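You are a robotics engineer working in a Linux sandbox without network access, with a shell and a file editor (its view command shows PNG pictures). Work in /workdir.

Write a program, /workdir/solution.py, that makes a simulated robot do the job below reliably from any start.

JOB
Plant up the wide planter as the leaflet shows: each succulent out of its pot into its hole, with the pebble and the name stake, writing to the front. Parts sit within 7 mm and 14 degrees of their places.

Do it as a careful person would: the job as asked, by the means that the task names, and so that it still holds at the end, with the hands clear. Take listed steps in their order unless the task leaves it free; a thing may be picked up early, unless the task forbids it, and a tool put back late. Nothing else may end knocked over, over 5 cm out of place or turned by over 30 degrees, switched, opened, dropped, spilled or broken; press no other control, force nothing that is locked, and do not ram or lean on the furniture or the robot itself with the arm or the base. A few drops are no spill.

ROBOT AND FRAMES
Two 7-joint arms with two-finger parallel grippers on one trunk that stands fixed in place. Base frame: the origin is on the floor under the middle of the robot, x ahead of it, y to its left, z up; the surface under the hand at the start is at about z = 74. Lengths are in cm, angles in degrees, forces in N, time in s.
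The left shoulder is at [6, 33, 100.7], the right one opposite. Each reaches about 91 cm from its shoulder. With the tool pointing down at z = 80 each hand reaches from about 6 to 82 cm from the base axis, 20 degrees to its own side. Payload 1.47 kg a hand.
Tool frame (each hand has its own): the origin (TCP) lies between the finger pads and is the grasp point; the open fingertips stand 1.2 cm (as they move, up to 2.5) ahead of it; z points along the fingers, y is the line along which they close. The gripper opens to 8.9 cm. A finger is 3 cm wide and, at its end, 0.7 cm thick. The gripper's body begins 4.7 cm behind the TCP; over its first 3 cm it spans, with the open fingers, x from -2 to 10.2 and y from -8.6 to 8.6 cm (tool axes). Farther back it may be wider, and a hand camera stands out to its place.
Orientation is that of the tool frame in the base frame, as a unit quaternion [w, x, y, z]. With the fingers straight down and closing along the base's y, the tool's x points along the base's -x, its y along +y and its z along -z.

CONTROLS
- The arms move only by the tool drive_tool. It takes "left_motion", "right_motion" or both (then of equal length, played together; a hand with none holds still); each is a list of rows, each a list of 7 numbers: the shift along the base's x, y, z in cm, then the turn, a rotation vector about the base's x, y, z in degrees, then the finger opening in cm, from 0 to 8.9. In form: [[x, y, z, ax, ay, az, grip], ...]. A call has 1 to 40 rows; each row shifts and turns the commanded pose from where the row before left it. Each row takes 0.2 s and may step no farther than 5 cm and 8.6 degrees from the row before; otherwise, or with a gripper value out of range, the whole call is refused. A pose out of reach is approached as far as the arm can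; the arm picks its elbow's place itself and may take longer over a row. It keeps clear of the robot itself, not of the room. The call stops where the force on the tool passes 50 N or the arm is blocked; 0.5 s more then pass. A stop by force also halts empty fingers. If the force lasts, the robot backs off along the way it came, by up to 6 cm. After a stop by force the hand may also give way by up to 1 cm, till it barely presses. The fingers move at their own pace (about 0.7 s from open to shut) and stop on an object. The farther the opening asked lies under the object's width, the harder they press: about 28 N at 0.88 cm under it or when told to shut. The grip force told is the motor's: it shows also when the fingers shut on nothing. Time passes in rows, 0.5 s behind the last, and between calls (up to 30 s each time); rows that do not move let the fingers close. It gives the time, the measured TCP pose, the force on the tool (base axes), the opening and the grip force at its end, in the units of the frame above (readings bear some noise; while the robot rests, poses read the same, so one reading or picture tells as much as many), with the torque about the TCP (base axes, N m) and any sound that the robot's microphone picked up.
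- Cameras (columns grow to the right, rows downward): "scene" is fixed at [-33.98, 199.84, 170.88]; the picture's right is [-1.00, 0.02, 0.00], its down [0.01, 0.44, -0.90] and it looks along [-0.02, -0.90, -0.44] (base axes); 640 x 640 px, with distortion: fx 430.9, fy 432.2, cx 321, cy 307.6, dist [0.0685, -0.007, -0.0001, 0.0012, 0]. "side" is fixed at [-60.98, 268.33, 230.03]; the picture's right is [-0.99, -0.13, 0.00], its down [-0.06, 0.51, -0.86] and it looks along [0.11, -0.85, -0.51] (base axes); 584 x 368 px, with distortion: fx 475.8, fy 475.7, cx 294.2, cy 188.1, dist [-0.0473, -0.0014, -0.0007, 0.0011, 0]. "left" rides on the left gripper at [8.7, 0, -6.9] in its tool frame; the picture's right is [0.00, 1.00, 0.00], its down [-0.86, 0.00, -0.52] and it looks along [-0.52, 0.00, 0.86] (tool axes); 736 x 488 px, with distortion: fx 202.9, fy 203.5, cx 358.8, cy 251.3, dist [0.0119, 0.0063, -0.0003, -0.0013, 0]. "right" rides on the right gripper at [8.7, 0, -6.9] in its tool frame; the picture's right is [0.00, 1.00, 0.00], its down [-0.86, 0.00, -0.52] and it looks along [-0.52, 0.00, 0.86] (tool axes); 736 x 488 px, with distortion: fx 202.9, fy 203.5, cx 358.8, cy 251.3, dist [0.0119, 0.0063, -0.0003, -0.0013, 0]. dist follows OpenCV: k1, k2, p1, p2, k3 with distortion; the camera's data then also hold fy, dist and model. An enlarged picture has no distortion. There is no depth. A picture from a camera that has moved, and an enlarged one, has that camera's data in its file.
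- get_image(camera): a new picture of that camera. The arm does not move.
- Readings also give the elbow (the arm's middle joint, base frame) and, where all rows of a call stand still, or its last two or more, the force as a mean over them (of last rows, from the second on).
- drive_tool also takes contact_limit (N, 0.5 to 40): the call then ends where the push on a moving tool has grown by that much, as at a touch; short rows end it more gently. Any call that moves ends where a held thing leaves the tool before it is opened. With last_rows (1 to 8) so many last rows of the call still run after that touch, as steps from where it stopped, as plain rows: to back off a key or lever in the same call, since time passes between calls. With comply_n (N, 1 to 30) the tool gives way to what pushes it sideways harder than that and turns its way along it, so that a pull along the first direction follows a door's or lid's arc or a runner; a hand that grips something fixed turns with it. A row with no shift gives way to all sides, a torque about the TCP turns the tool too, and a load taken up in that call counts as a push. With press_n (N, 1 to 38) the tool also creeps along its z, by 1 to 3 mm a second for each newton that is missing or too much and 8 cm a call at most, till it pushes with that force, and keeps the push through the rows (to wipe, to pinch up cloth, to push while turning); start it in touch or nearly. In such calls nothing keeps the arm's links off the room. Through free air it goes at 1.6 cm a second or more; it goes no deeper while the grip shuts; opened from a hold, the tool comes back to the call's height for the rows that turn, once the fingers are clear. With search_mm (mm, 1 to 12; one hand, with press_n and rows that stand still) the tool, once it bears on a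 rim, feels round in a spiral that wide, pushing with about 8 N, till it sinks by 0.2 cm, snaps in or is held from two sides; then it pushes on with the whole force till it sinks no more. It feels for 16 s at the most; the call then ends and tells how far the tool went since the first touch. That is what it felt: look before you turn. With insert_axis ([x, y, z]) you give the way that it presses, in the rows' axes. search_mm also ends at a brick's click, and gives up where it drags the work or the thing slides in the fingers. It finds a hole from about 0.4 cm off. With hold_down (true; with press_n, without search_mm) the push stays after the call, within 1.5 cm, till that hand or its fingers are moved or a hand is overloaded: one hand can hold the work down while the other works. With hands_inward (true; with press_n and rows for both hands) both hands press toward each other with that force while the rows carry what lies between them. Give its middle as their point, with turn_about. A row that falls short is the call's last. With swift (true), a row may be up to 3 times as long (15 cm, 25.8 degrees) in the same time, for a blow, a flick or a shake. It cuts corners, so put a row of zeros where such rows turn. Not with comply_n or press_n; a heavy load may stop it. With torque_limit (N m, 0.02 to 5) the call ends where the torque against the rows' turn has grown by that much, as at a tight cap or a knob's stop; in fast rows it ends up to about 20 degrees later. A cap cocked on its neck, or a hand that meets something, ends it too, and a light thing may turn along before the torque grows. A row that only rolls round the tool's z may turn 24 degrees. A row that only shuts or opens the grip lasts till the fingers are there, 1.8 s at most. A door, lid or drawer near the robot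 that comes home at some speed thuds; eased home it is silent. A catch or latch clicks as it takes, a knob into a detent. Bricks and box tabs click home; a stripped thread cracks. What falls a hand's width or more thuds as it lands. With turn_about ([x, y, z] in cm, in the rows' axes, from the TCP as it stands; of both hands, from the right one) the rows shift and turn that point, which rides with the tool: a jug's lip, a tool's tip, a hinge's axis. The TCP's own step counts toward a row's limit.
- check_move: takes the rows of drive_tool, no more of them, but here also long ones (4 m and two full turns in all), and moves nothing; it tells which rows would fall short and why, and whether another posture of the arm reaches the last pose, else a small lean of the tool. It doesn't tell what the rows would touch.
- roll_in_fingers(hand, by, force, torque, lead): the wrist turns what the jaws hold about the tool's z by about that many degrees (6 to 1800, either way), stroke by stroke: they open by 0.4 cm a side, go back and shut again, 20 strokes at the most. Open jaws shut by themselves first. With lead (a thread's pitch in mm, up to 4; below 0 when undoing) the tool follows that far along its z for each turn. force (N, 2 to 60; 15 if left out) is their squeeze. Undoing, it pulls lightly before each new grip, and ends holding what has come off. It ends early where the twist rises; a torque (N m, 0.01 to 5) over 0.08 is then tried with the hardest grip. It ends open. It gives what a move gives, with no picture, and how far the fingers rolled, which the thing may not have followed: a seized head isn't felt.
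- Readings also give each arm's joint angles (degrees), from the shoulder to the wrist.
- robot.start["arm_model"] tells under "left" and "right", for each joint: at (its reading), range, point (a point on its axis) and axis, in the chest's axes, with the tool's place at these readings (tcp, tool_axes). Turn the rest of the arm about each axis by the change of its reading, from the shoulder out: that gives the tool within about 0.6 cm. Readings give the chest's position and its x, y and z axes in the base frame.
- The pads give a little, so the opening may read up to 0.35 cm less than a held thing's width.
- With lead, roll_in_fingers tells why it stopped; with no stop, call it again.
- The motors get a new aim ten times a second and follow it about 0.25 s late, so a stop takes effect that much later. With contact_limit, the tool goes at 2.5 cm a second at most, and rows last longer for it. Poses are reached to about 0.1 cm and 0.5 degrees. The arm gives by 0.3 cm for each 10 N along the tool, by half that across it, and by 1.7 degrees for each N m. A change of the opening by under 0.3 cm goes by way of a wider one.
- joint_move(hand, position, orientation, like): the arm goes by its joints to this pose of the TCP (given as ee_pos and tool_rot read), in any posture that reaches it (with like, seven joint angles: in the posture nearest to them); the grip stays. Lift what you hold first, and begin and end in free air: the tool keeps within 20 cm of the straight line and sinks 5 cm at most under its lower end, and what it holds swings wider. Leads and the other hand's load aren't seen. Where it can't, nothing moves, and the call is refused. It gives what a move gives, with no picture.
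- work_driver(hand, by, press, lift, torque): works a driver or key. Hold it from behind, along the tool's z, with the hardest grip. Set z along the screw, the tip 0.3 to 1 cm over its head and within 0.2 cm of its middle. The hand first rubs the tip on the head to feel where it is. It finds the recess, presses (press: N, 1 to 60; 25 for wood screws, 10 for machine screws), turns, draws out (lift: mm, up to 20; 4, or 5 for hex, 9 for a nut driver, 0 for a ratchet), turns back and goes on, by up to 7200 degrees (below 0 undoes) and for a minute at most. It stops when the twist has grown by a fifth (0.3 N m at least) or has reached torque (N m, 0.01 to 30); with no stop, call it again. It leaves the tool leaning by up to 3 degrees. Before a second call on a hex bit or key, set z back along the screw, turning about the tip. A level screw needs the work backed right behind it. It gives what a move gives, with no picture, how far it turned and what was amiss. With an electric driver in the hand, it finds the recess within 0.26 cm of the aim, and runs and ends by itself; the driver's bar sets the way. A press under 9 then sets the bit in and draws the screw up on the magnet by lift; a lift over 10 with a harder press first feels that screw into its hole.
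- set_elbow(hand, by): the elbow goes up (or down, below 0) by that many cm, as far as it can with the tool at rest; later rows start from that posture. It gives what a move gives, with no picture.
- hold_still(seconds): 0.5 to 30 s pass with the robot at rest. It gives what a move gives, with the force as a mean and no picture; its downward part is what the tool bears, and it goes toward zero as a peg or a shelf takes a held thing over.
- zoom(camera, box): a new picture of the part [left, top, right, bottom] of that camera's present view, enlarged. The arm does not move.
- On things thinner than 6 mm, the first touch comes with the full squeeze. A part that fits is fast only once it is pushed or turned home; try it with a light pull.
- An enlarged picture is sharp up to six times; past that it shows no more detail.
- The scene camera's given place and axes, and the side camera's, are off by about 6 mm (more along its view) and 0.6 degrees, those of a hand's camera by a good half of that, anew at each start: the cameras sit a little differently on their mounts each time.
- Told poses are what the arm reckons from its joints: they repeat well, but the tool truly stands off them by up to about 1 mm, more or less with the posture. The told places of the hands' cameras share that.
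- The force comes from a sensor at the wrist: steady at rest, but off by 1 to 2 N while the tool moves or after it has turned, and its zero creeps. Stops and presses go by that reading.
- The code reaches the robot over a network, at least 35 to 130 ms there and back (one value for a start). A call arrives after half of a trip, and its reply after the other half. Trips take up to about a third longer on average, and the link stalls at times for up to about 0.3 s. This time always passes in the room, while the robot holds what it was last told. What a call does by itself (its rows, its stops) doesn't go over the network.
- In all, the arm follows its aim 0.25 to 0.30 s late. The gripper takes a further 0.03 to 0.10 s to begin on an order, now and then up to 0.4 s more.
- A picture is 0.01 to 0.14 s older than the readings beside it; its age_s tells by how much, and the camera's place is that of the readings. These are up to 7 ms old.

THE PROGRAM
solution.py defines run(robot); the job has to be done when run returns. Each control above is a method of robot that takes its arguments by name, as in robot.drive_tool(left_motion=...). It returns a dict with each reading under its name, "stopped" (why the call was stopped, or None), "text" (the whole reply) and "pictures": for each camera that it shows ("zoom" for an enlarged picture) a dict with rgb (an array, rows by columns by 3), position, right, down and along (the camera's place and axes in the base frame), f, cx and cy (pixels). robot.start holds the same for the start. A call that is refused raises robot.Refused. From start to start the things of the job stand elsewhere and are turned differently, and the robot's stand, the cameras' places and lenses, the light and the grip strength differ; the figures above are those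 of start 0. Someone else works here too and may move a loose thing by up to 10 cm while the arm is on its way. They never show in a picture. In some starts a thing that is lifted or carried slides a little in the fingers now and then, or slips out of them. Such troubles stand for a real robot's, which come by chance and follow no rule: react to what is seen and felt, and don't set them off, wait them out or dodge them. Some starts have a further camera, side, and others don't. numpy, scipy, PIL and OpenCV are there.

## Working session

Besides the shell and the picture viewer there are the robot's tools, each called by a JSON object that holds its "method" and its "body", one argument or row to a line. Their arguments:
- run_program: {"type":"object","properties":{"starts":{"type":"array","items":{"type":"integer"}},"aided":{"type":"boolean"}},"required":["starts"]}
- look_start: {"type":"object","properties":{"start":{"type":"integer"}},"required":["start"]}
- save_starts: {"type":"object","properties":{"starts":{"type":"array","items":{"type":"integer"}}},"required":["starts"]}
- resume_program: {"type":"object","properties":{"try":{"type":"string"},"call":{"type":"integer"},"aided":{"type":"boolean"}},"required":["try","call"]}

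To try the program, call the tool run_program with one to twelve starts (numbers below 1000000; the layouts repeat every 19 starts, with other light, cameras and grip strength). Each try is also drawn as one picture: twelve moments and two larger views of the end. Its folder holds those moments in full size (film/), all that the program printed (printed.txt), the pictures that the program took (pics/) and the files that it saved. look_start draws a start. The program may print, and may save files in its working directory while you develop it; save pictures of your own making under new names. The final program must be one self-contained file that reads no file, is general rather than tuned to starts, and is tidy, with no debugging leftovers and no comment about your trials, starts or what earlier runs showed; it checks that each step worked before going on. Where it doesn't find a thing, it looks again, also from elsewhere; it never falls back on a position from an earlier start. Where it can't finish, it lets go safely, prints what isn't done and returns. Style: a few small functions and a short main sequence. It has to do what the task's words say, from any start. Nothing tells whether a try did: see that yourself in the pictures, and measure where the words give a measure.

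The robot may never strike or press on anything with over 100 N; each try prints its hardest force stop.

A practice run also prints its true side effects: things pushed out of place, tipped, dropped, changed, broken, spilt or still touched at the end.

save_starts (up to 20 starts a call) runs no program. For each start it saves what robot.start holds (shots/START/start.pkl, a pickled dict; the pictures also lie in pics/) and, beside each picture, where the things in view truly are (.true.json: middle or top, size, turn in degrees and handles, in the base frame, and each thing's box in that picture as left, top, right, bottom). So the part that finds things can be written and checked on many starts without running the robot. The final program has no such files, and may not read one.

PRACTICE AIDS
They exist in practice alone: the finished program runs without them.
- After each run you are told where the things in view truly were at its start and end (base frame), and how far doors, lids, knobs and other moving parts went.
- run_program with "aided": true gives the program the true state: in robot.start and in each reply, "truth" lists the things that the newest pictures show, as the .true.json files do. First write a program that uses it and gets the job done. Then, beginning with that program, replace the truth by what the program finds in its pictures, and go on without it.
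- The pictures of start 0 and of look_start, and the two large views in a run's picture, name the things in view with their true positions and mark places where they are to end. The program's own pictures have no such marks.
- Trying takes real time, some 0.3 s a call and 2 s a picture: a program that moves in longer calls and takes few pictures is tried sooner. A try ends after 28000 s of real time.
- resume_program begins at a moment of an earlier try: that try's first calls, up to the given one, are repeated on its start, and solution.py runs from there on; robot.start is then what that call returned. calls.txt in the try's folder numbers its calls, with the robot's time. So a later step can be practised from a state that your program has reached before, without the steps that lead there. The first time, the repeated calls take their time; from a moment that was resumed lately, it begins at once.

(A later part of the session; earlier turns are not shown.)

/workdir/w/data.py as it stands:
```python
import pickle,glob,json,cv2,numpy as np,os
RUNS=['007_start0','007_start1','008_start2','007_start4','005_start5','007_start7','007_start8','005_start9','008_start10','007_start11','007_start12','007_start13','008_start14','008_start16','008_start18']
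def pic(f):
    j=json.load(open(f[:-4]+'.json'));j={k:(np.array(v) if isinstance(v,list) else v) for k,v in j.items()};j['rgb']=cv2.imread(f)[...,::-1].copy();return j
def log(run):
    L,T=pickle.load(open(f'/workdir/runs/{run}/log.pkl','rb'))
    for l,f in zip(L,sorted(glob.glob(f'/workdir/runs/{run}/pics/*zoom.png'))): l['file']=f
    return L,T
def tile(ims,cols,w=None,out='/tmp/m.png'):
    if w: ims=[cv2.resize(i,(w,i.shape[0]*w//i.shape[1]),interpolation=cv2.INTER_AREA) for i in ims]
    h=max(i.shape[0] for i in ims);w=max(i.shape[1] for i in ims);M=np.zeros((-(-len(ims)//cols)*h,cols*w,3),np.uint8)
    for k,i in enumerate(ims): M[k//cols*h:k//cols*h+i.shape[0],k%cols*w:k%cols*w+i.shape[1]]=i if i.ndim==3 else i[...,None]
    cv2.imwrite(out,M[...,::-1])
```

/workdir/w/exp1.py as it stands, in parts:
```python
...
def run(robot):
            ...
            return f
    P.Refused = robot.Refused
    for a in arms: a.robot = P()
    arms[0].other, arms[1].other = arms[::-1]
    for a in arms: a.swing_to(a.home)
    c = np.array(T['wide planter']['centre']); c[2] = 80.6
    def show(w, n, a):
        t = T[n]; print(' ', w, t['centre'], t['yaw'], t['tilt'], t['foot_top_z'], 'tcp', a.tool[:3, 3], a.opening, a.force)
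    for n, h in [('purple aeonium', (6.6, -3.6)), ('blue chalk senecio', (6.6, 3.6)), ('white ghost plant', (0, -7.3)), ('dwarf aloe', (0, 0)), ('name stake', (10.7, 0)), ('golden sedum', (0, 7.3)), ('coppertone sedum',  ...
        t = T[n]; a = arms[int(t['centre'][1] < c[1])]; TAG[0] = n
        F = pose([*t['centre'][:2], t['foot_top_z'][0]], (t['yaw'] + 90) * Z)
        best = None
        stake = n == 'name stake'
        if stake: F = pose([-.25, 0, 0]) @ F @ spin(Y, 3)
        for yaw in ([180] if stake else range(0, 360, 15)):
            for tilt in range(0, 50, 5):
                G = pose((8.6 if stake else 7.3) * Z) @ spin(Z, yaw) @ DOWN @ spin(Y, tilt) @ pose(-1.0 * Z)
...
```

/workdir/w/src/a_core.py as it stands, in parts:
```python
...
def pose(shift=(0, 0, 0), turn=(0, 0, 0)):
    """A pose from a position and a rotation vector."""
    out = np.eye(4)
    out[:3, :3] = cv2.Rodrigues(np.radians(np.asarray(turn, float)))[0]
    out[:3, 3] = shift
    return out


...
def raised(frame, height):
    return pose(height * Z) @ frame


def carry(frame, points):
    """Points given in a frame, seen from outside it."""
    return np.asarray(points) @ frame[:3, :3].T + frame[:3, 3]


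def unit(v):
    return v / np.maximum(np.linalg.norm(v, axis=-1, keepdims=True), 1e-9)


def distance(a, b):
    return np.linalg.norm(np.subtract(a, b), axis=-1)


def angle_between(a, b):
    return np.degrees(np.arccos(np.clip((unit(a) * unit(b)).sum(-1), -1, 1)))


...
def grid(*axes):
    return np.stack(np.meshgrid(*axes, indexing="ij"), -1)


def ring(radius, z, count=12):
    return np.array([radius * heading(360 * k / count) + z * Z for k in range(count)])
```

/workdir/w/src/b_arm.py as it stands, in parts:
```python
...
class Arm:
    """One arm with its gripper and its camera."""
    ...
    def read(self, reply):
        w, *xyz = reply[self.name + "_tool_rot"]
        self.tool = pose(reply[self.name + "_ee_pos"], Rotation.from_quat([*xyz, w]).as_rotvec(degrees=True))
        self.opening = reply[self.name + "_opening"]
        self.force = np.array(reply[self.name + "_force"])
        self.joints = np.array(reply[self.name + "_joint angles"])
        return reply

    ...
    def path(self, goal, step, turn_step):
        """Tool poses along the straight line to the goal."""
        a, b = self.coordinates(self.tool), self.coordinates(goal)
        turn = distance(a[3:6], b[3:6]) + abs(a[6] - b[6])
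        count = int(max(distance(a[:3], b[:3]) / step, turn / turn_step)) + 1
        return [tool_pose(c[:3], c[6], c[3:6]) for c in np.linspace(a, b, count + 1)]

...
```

View /tmp/m.png

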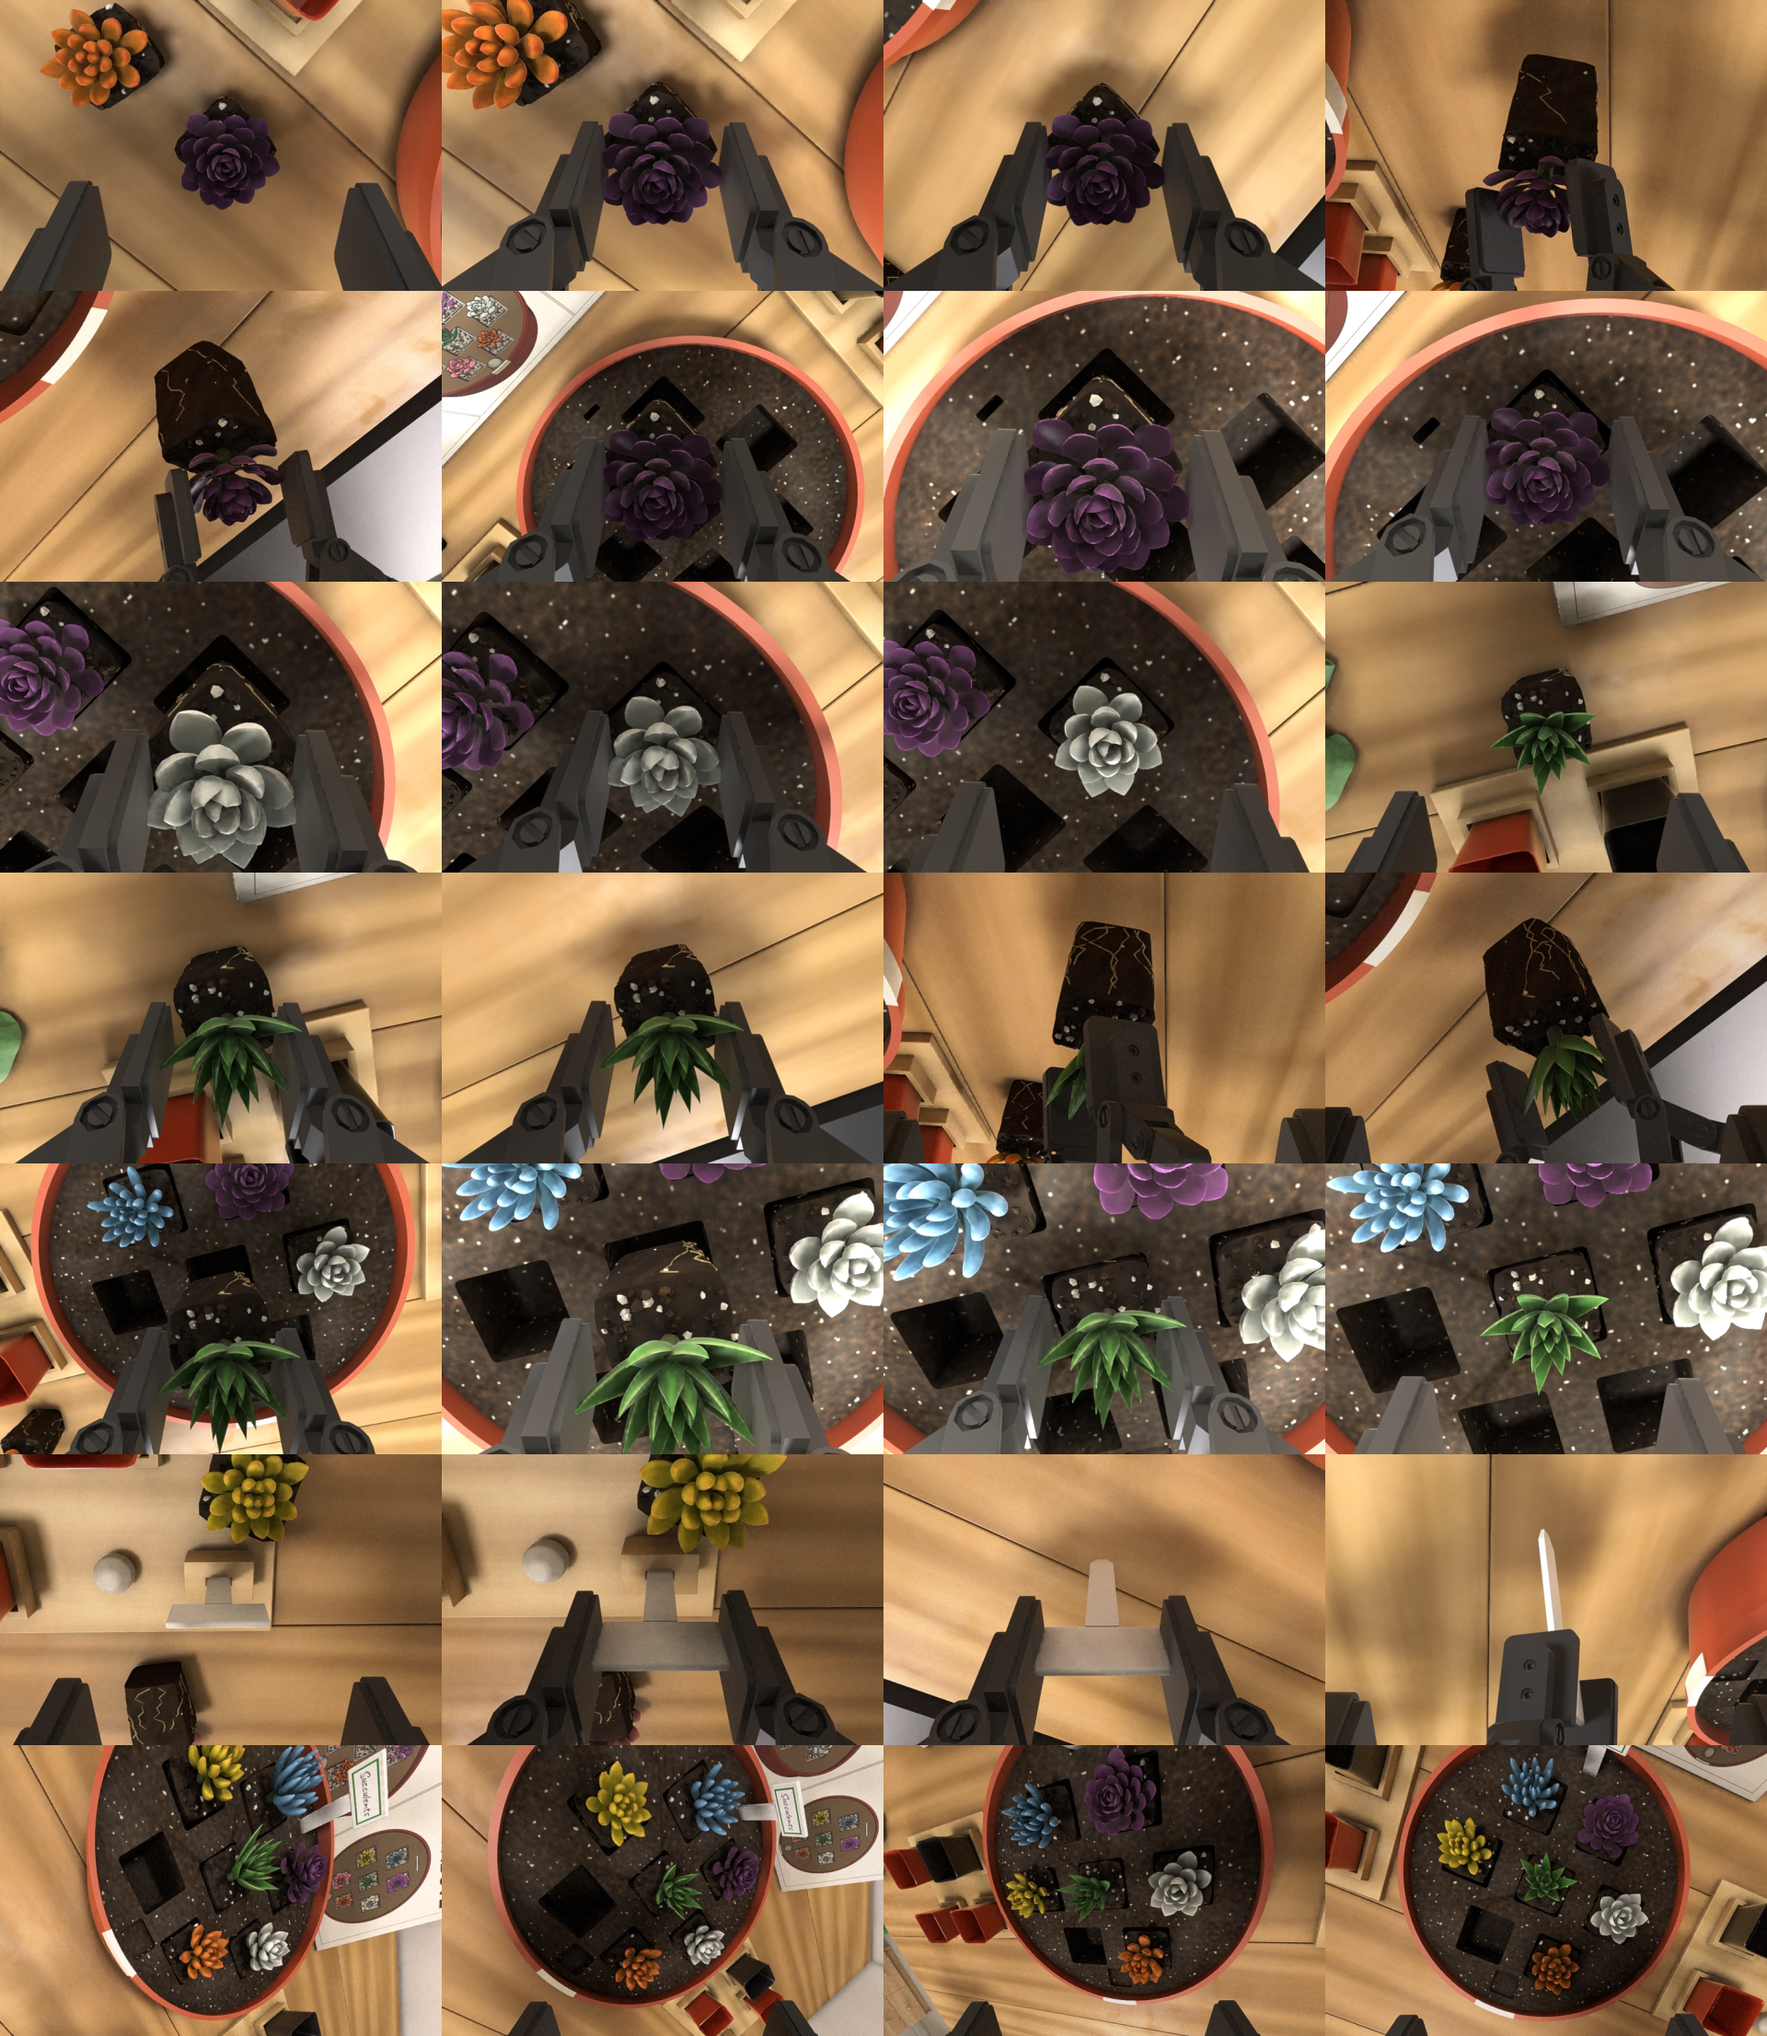

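```bash
cd /workdir/w && cat > src/c_view.py <<'E'

# ---------------------------------------------------------------- pictures

def camera_pose(picture):
    axes = Rotation.from_matrix(np.array([picture["right"], picture["down"], picture["along"]]).T)
    return pose(picture["position"], axes.as_rotvec(degrees=True))


class View:
    """One picture of a hand's camera."""

    def __init__(self, picture, arm):
        self.arm, self.told, self.rgb = arm, camera_pose(picture), picture["rgb"]
        self.f, self.centre = picture["f"], np.array([picture["cx"], picture["cy"]])
        self.place(np.eye(4))

    def place(self, frame):
        self.camera = np.linalg.inv(frame) @ self.told @ self.arm.mount_error
        self.inverse = np.linalg.inv(self.camera)

    def project(self, points):
        sight = carry(self.inverse, points)
        return self.centre + self.f * sight[..., :2] / np.maximum(sight[..., 2:], 0.5)

    def on_level(self, pixels, z):
        rays = np.c_[(pixels - self.centre) / self.f, np.ones(len(pixels))] @ self.camera[:3, :3].T
        return self.camera[:3, 3] + rays * (z - self.camera[2, 3]) / rays[:, 2:]


def specks(view, middle):
    """The pixels of the white grains on the soil."""
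    grey = view.rgb.mean(2).astype(np.float32)
    spots = cv2.GaussianBlur(grey, (0, 0), 0.9) - cv2.GaussianBlur(grey, (0, 0), 2.7)
    y, x = np.array(np.nonzero(((spots == ndimage.maximum_filter(spots, 7)) & (spots > 12))[1:-1, 1:-1])) + 1
    before, after = np.c_[spots[y, x - 1], spots[y - 1, x]], np.c_[spots[y, x + 1], spots[y + 1, x]]
    pixels = np.c_[x, y] + (before - after) / (before + after - 2 * spots[y, x, None] - 1e-6) / 2
    return pixels[distance(view.on_level(pixels, middle[2]), middle) < 11.3]


def pair_up(a, b):
    """Which points of two slightly shifted patterns belong together."""
    shifts = (b[None] - a[:, None]).reshape(-1, 3)
    shifts = np.r_[shifts[distance(shifts, 0) < 2], [np.zeros(3)]]
    votes = cKDTree(shifts).query_ball_point(shifts, 0.12, return_length=True)
    gap, nearest = cKDTree(b).query(a + shifts[votes.argmax()])
    return np.flatnonzero(gap < 0.2), nearest[gap < 0.2]


def calibrate(arms, views, middle):
    """Finds how the cameras sit on their mounts: all views must agree on where the soil's grains lie."""
    pixels = [specks(view, middle) for view in views]

    def grains(errors):
        for arm, error in zip(arms, errors.reshape(-1, 6)):
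            arm.mount_error = pose(error[:3], error[3:])
        for view in views:
            view.place(np.eye(4))
        return [view.on_level(seen, middle[2]) for view, seen in zip(views, pixels)]

    def misfit(errors):
        points = grains(errors)
        return np.concatenate([points[i][a] - points[j][b] for i, j, a, b in pairs])[:, :2].ravel()

    errors = np.zeros(6 * len(arms))
    for _ in range(4):
        points = grains(errors)
        pairs = [(i, j, *pair_up(points[i], points[j])) for i, j in itertools.combinations(range(len(views)), 2)]
        errors = least_squares(lambda e: np.r_[misfit(e) / 0.1, e / 0.2], errors, loss="soft_l1").x
    return errors, misfit(errors), [len(p) for p in pixels], [len(p[2]) for p in pairs]
E
cat > dev.py <<'E'
import glob,pickle,os,time,sys
for f in sorted(glob.glob('/workdir/w/src/*.py')): exec(compile(open(f).read(),f,'exec'))
from data import *
np.set_printoptions(precision=2,suppress=True,linewidth=160)
def mkarms(s):
    class R: start=pickle.load(open(f'/workdir/shots/{s%19}/start.pkl','rb'))
    arms=[Arm(R,'left'),Arm(R,'right')]; arms[0].other,arms[1].other=arms[::-1]; return arms
def mkview(l,arms):
    a=arms[l['arm']=='right']; a.tool=l['tool']; a.opening=l['opening']; a.other.tool=l.get('other',raised(a.other.home,100)); a.other.opening=l.get('other_opening',8.8)
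    return View(pic(l['file']),a)
CAL=pickle.load(open('/workdir/w/cal.pkl','rb')) if os.path.exists('/workdir/w/cal.pkl') else {}
def load(run):
    s=int(run.split('start')[1]); L,T=log(run); arms=mkarms(s)
    if s in CAL:
        for a,(m,t) in zip(arms,CAL[s]): a.mount_error=m; a.tint=t
    return L,T,arms
E
cat > t.py <<'E'
from dev import *
C={}
for run in RUNS:
    L,T,arms=load(run); t=time.time()
    vs=[mkview(l,arms) for l in L if l['tag']=='cal']
    c=np.array([*T['wide planter']['centre'][:2],80.6])
    e,m,n,k=calibrate(arms,vs,c)
    W=[]
    for l in L[:2]:
        v=mkview(l,arms); uv=v.project(grid(np.arange(33,55.),np.arange(5,45.)*v.arm.side,[74]).reshape(-1,3)).astype(int); uv=uv[(uv>=0).all(1)&(uv<[736,486]).all(1)]
        p=np.log(v.rgb[uv[:,1],uv[:,0]]+2.); W.append(np.median(p-p[:,1:2],0)[[0,2]])
    print(run[9:],e,'%.3f'%np.median(abs(m)),min(n),min(k),int(np.median(k)),*W,'%.1fs'%(time.time()-t))
    C[int(run[9:])]=[(a.mount_error,w) for a,w in zip(arms,W)]
pickle.dump(C,open('cal.pkl','wb'))
E
python t.py
```

```text
0 [ 0.    0.21  0.63  0.31 -0.26 -0.03  0.02  0.29  0.61  0.16 -0.02  0.72] 0.054 210 125 163 [ 0.24 -0.4 ] [ 0.28 -0.42] 2.3s
1 [ 0.06  0.01 -0.14  0.01  0.08 -0.53 -0.12 -0.11  0.55 -0.36  0.25 -0.08] 0.036 163 110 137 [ 0.27 -0.45] [ 0.27 -0.41] 1.7s
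2 [-0.28 -0.21  0.17 -0.33 -0.04 -0.16  0.15  0.02  0.16  0.02 -0.09 -0.02] 0.029 167 111 132 [ 0.24 -0.39] [ 0.28 -0.4 ] 1.8s
4 [-0.09 -0.03  0.73 -0.12  0.66 -0.15 -0.26  0.27 -0.51  0.07  0.3   0.2 ] 0.033 191 113 159 [ 0.25 -0.41] [ 0.28 -0.45] 1.8s
5 [ 0.28 -0.36  0.54  0.09 -0.29  0.45 -0.14  0.18 -0.12 -0.14 -0.28 -0.07] 0.043 196 109 159 [ 0.25 -0.36] [ 0.23 -0.33] 1.9s
7 [-0.14 -0.22  0.38 -0.35 -0.1   0.33  0.06 -0.13 -1.08 -0.19  0.02 -0.18] 0.015 181 117 143 [ 0.25 -0.43] [ 0.22 -0.4 ] 1.8s
8 [-0.41 -0.31  0.04 -0.43  0.05 -0.62 -0.02 -0.12  0.72 -0.34  0.2  -0.09] 0.036 191 122 159 [ 0.26 -0.41] [ 0.25 -0.4 ] 2.1s
9 [-0.11  0.07  0.12 -0.16  0.48 -0.07  0.27  0.14  0.18  0.15  0.03  0.06] 0.027 209 131 154 [ 0.25 -0.37] [ 0.26 -0.36] 1.8s
10 [ 0.04  0.1   0.02 -0.35  0.14 -0.05  0.1   0.04 -0.12  0.61  0.12  0.34] 0.043 199 130 145 [ 0.3  -0.45] [ 0.24 -0.38] 1.6s
11 [ 0.1  -0.1   0.99  0.25  0.18 -0.17 -0.32  0.1  -0.32 -0.19  0.19 -0.07] 0.029 195 114 144 [ 0.26 -0.42] [ 0.26 -0.39] 1.9s
12 [-0.01  0.11  0.55  0.31 -0.11  0.08  0.01  0.02 -0.58 -0.28  0.47 -0.17] 0.024 217 127 162 [ 0.13 -0.32] [ 0.17 -0.35] 1.8s
13 [ 0.27  0.17  0.21  0.01 -0.28  0.13  0.52  0.52 -0.3  -0.18  0.22  0.11] 0.045 214 122 155 [ 0.27 -0.4 ] [ 0.29 -0.42] 1.6s
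14 [-0.18 -0.59  0.2  -0.09  0.63 -0.13 -0.12 -0.32  0.39 -0.01  0.29 -0.24] 0.042 179 111 140 [ 0.26 -0.44] [ 0.26 -0.44] 1.6s
16 [ 0.09  0.1  -1.13 -0.42  0.11 -0.52  0.28 -0.17 -0.9  -0.35  0.15 -0.09] 0.040 210 142 170 [ 0.26 -0.41] [ 0.25 -0.39] 1.9s
18 [ 0.09 -0.15  0.55 -0.07  0.17 -0.11  0.38 -0.26 -0.26  0.12 -0.28 -0.18] 0.026 159 102 124 [ 0.29 -0.43] [ 0.26 -0.4 ] 1.4s
```

```bash
cd /workdir/w && cat > t.py <<'E'
from dev import *
for run in RUNS[::2]:
    L,T,arms=load(run); t=time.time()
    vs=[mkview(l,arms) for l in L if l['tag']=='cal']
    c=np.array([*T['wide planter']['centre'][:2],80.6])
    px=[specks(v,c) for v in vs]; P=[v.on_level(p,80.6) for v,p in zip(vs,px)]
    pairs=[(i,j,*pair_up(P[i],P[j])) for i,j in itertools.combinations(range(10),2)]
    f0=[v.f for v in vs]
    def res(x,mode):
        P=[]
        for k,(v,p) in enumerate(zip(vs,px)):
            a=k//5; e=x[6*a:6*a+6]; v.arm.mount_error=pose(e[:3],e[3:]); v.f=f0[k]*(1+x[12+a]/100*('f' in mode))
            v.place(pose(x[15+3*k:18+3*k]*('v' in mode))); P.append(v.on_level(p,80.6+x[14]*('z' in mode)))
        res.m=np.concatenate([P[i][a]-P[j][b] for i,j,a,b in pairs])[::3,:2].ravel()
        return np.r_[res.m/.04,x[:12]/.5,x[12:15]/1,x[15:]/.06]
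    for mode in ('','z','f','v','vf'):
        x=least_squares(res,np.zeros(45),args=(mode,),loss='soft_l1').x; res(x,mode)
        print(run[9:],'%2s'%mode,x[:15],'%.3f'%np.median(abs(res.m)),x[15:].std().round(3))
E
python t.py
```

```text
0    [ 0.    0.2   0.63  0.29 -0.26 -0.06  0.03  0.31  0.62  0.19 -0.03  0.73  0.    0.    0.  ] 0.054 0.0
0  z [ 0.01  0.18  0.68  0.28 -0.28 -0.03  0.03  0.29  0.67  0.19 -0.04  0.77  0.    0.   -0.05] 0.053 0.0
0  f [ 0.01  0.19  0.5   0.26 -0.28 -0.06  0.03  0.35  0.9   0.3  -0.03  0.75  0.47 -1.16  0.  ] 0.050 0.0
0  v [-0.15 -0.03  1.7  -0.09  0.   -0.58 -0.13 -0.01  1.79 -0.11  0.15  0.09 -0.   -0.    0.  ] 0.009 0.184
0 vf [-0.15 -0.03  1.7  -0.09  0.02 -0.6  -0.13 -0.02  1.73 -0.14  0.15  0.08  0.01  0.24 -0.  ] 0.009 0.184
2    [-0.28 -0.2   0.18 -0.32 -0.04 -0.16  0.14  0.02  0.16  0.02 -0.08 -0.03  0.    0.    0.  ] 0.029 0.0
2  z [-0.28 -0.23  0.24 -0.34 -0.04 -0.15  0.14  0.01  0.22  0.04 -0.07  0.    0.    0.   -0.05] 0.029 0.0
2  f [-0.28 -0.2   0.24 -0.31 -0.05 -0.14  0.15  0.05  0.36  0.1  -0.09  0.   -0.26 -0.76  0.  ] 0.027 0.0
2  v [-0.29 -0.16  0.66 -0.23 -0.14  0.32  0.12 -0.01  0.63 -0.08 -0.19  0.39  0.   -0.   -0.  ] 0.010 0.078
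2 vf [-0.29 -0.17  0.6  -0.27 -0.14  0.32  0.13 -0.01  0.63 -0.09 -0.2   0.39  0.33  0.13  0.  ] 0.010 0.08
5    [ 0.27 -0.36  0.54  0.08 -0.29  0.43 -0.15  0.18 -0.13 -0.13 -0.27 -0.06  0.    0.    0.  ] 0.046 0.0
5  z [ 0.28 -0.39  0.58  0.05 -0.3   0.43 -0.15  0.16 -0.08 -0.13 -0.27 -0.03  0.    0.   -0.04] 0.044 0.0
5  f [ 0.27 -0.39  0.35 -0.01 -0.29  0.42 -0.15  0.18 -0.07 -0.13 -0.27 -0.07  0.78 -0.24  0.  ] 0.044 0.0
5  v [ 0.22 -0.51  2.38 -0.17 -0.19  0.23 -0.15  0.07  1.85 -0.19 -0.12 -0.15 -0.    0.    0.  ] 0.009 0.275
5 vf [ 0.22 -0.52  1.72 -0.26 -0.18  0.21 -0.18  0.07  1.22 -0.23 -0.12 -0.17  0.7   0.41 -0.  ] 0.008 0.2
8    [-0.41 -0.31  0.03 -0.42  0.05 -0.59 -0.01 -0.11  0.72 -0.33  0.2  -0.05  0.    0.    0.  ] 0.035 0.0
8  z [-0.4  -0.37  0.14 -0.46  0.02 -0.59  0.01 -0.15  0.82 -0.31  0.16  0.01  0.    0.   -0.1 ] 0.032 0.0
8  f [-0.37 -0.26  0.41 -0.31 -0.03 -0.55 -0.01 -0.11  0.63 -0.34  0.19  0.   -1.46  0.44  0.  ] 0.031 0.0
8  v [-0.35 -0.06  1.67 -0.12  0.05 -0.57  0.01 -0.11  2.24 -0.21  0.19  0.1   0.   -0.    0.  ] 0.009 0.213
8 vf [-0.37 -0.08  1.5  -0.15  0.06 -0.59  0.01 -0.12  2.03 -0.26  0.18  0.08  0.22  0.38  0.  ] 0.009 0.196
10    [ 0.04  0.1   0.03 -0.34  0.14 -0.04  0.09  0.04 -0.11  0.59  0.14  0.34  0.    0.    0.  ] 0.042 0.0
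10  z [ 0.01  0.23 -0.17 -0.29  0.22 -0.11  0.08  0.11 -0.34  0.57  0.16  0.15  0.    0.    0.19] 0.038 0.0
10  f [ 0.01  0.08 -0.17 -0.4   0.19 -0.08  0.1  -0.   -0.32  0.5   0.13  0.28  0.85  0.83  0.  ] 0.040 0.0
10  v [ 0.    0.07  0.46 -0.41  0.24 -0.12 -0.01 -0.15  0.34  0.27  0.24  0.06 -0.   -0.   -0.  ] 0.009 0.073
10 vf [-0.    0.06  0.43 -0.43  0.25 -0.13 -0.   -0.17  0.28  0.23  0.24  0.05  0.16  0.29 -0.  ] 0.009 0.072
12    [-0.01  0.12  0.56  0.31 -0.11  0.07  0.    0.02 -0.58 -0.29  0.48 -0.17  0.    0.    0.  ] 0.025 0.0
12  z [-0.    0.02  0.71  0.26 -0.13  0.08  0.03 -0.05 -0.41 -0.28  0.43 -0.09  0.    0.   -0.15] 0.021 0.0
12  f [-0.    0.13  0.76  0.35 -0.12  0.09  0.01  0.03 -0.57 -0.27  0.46 -0.14 -0.85 -0.05  0.  ] 0.023 0.0
12  v [ 0.04  0.18  1.13  0.37 -0.15  0.28  0.06  0.13 -0.   -0.15  0.25  0.05 -0.    0.    0.  ] 0.007 0.082
12 vf [ 0.04  0.17  1.1   0.34 -0.15  0.28  0.06  0.12 -0.03 -0.18  0.25  0.05  0.22  0.2  -0.  ] 0.007 0.085
14    [-0.17 -0.59  0.2  -0.09  0.61 -0.13 -0.13 -0.32  0.41  0.    0.3  -0.24  0.    0.    0.  ] 0.041 0.0
14  z [-0.16 -0.45 -0.03 -0.03  0.62 -0.19 -0.15 -0.21  0.16 -0.01  0.36 -0.43  0.    0.    0.24] 0.037 0.0
14  f [-0.21 -0.6  -0.03 -0.14  0.68 -0.17 -0.15 -0.37  0.21 -0.11  0.35 -0.31  1.    0.83  0.  ] 0.039 0.0
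14  v [-0.11 -0.41  0.63  0.16  0.49  0.04 -0.15 -0.29  0.78 -0.02  0.27 -0.3  -0.   -0.    0.  ] 0.009 0.067
14 vf [-0.12 -0.44  0.5   0.1   0.51  0.03 -0.14 -0.33  0.61 -0.11  0.25 -0.31  0.48  0.68  0.  ] 0.008 0.064
18    [ 0.08 -0.15  0.55 -0.07  0.18 -0.11  0.37 -0.25 -0.25  0.14 -0.26 -0.19  0.    0.    0.  ] 0.026 0.0
18  z [ 0.08 -0.14  0.54 -0.06  0.19 -0.12  0.37 -0.24 -0.27  0.14 -0.25 -0.2   0.    0.    0.01] 0.025 0.0
18  f [ 0.07 -0.15  0.48 -0.08  0.2  -0.13  0.38 -0.28 -0.51  0.06 -0.27 -0.21  0.3   1.01  0.  ] 0.022 0.0
18  v [ 0.14 -0.15  0.78 -0.06  0.07 -0.1   0.3  -0.2  -0.08  0.23 -0.18 -0.08  0.    0.    0.  ] 0.008 0.038
18 vf [ 0.14 -0.17  0.7  -0.1   0.08 -0.11  0.31 -0.22 -0.17  0.18 -0.19 -0.09  0.36  0.4  -0.  ] 0.007 0.036
```

```bash
cd /workdir/w && cat > t.py <<'E'
from dev import *
from collections import defaultdict
N=['white ghost plant','coppertone sedum','purple aeonium','dwarf aloe','pink echeveria','blue chalk senecio','golden sedum']
D=defaultdict(list); rng=np.random.default_rng(0)
for run in RUNS+['010_start0']:
    L,T,arms=load(run)
    for l in L:
        if l['tag'] in('home','leaflet'): continue
        if run.startswith('010') and l['tag']!='end': continue
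        v=mkview(l,arms); t=v.arm.tint
        im=cv2.GaussianBlur(v.rgb,(0,0),1).astype(np.float32)*np.exp([.25-t[0],0,-.40-t[1]]).astype(np.float32)
        hsv=cv2.cvtColor(im,cv2.COLOR_RGB2HSV)
        w=(abs(hsv[...,0]-33)<7)&(abs(hsv[...,1]-.5)<.15); lev=np.median(hsv[...,2][w]); hsv[...,2]/=lev
        def add(k,P):
            uv=v.project(P).round().astype(int); uv=uv[(uv>=0).all(1)&(uv<[736,400]).all(1)]
            if len(uv): D[k].append(hsv[uv[:,1],uv[:,0]])
        ball=lambda r,n=150: unit(rng.normal(size=(n,3)))*r*rng.random((n,1))**.33
        for n in N:
            t=T[n]
            if t['tilt']<3 and l['tag'] in(n,'end'):
                add(n,[*t['centre'][:2],t['foot_top_z'][0]+7.1]+ball(1.1))
                if t['foot_top_z'][0]<75 and angle_between(v.camera[:3,3]-t['centre'],Z)>30: add('ball',[*t['centre'][:2],t['foot_top_z'][0]+1.2]+ball(1.0,40))
        if l['tag']=='river pebble': add('pebble',T['river pebble']['centre']+ball(.8))
        if l['tag']=='name stake': add('stake',T['name stake']['centre']+np.array([.2,0,3.6])+ball(1)*[0,1.8,.9]); add('blade',T['name stake']['centre']+ball(1)*[0,.3,1.8])
        c=np.array(T['wide planter']['centre'])*[1,1,0]
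        if l['tag'] in('cal','end'): add('rim',c+ring(12.8,81.85,100)); add('soil',c+ring(11.5,80.6,100))
        if l['tag']=='side':
            add('wood',grid(np.arange(32,40.),np.arange(-50,50.,2),[74]).reshape(-1,3)); add('wood',c+grid(np.arange(-10,14.,2),np.arange(-60,-52.),[74]).reshape(-1,3))
            if 'green t-shirt' in T: add('shirt',T['green t-shirt']['centre']+ball(3))
            for n in N:
                if n[:2] not in('co','pi','wh') and n+' nursery pot' in T: add('pot',T[n+' nursery pot']['centre']+ball(2,40))
        if l['tag']=='river pebble': add('board',np.array(T['river pebble']['centre'])*[1,1,0]+ring(2.6,74.9,60))
D={k:np.concatenate(v) for k,v in D.items()}; pickle.dump(D,open('/tmp/col.pkl','wb'))
ims=[]
for k,a in D.items():
    h=(a[:,0]+90)%360-90
    print('%-20s'%k,len(a),np.percentile(h,[3,15,50,85,97]).round(),np.percentile(a[:,1],[3,15,50,85,97]),np.percentile(a[:,2],[3,15,50,85,97]))
    if k[:2] in('co','pi','go','ri','wo','po','bo','bl','st','pe','ba','so','wh') and k[:3]!='blu':
        H=np.histogram2d(a[:,1],h,[100,100],[[0,1],[-30,70]])[0]; H=(255*(H/H.max())**.4).astype(np.uint8); H=cv2.cvtColor(cv2.resize(H,(300,300),interpolation=0),cv2.COLOR_GRAY2RGB); H[::30,:,1]|=80; H[:,::30,1]|=80; H[:,90]=[200,0,0]
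        cv2.putText(H,k,(3,15),0,.5,(255,255,0)); ims.append(H)
tile(ims,5)
E
python t.py
```

```text
rim                  11471 [11. 12. 13. 14. 38.] [0.13 0.54 0.65 0.71 0.78] [0.32 0.67 1.17 1.56 1.96]
soil                 14685 [23. 25. 27. 29. 32.] [0.26 0.32 0.37 0.43 0.53] [0.16 0.28 0.4  0.53 0.68]
wood                 13555 [30. 31. 32. 33. 34.] [0.4  0.46 0.5  0.55 0.58] [0.52 0.81 1.08 1.23 1.31]
shirt                6615 [ 84.  91.  97.  99. 102.] [0.35 0.39 0.41 0.44 0.53] [0.25 0.42 0.68 0.85 0.94]
pot                  9596 [ 3.  6.  8. 15. 22.] [0.3  0.5  0.78 0.95 0.98] [0.18 0.28 0.49 0.73 0.93]
white ghost plant    8250 [39. 44. 51. 62. 74.] [0.04 0.07 0.11 0.14 0.19] [0.25 0.46 0.76 1.21 1.45]
coppertone sedum     8250 [19. 21. 24. 26. 30.] [0.72 0.76 0.82 0.88 0.94] [0.24 0.4  0.68 1.05 1.28]
ball                 5320 [16. 23. 26. 30. 34.] [0.27 0.35 0.45 0.62 0.72] [0.06 0.11 0.18 0.26 0.47]
purple aeonium       7288 [-56. -52. -43. -19.  22.] [0.26 0.33 0.41 0.48 0.56] [0.08 0.14 0.26 0.44 0.6 ]
dwarf aloe           6000 [ 79.  88.  94. 100. 104.] [0.38 0.44 0.55 0.64 0.75] [0.12 0.19 0.31 0.49 0.69]
blue chalk senecio   7783 [182. 196. 202. 205. 207.] [0.22 0.32 0.38 0.45 0.55] [0.13 0.21 0.41 0.74 1.06]
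golden sedum         6446 [40. 44. 48. 50. 53.] [0.69 0.74 0.8  0.87 0.94] [0.2  0.36 0.66 1.04 1.32]
stake                6750 [28. 31. 34. 38. 81.] [0.08 0.1  0.16 0.27 0.29] [0.76 0.9  1.06 1.25 1.39]
blade                6750 [29. 31. 33. 35. 36.] [0.1  0.13 0.18 0.29 0.31] [0.83 0.91 1.12 1.31 1.43]
pebble               6750 [31. 34. 36. 38. 40.] [0.12 0.14 0.16 0.21 0.24] [0.79 0.9  1.1  1.24 1.33]
board                2700 [32. 34. 35. 36. 36.] [0.36 0.39 0.43 0.47 0.5 ] [0.78 1.04 1.19 1.34 1.48]
pink echeveria       4050 [-4. -2.  1.  4.  7.] [0.31 0.36 0.42 0.49 0.56] [0.22 0.4  0.66 1.1  1.34]
```

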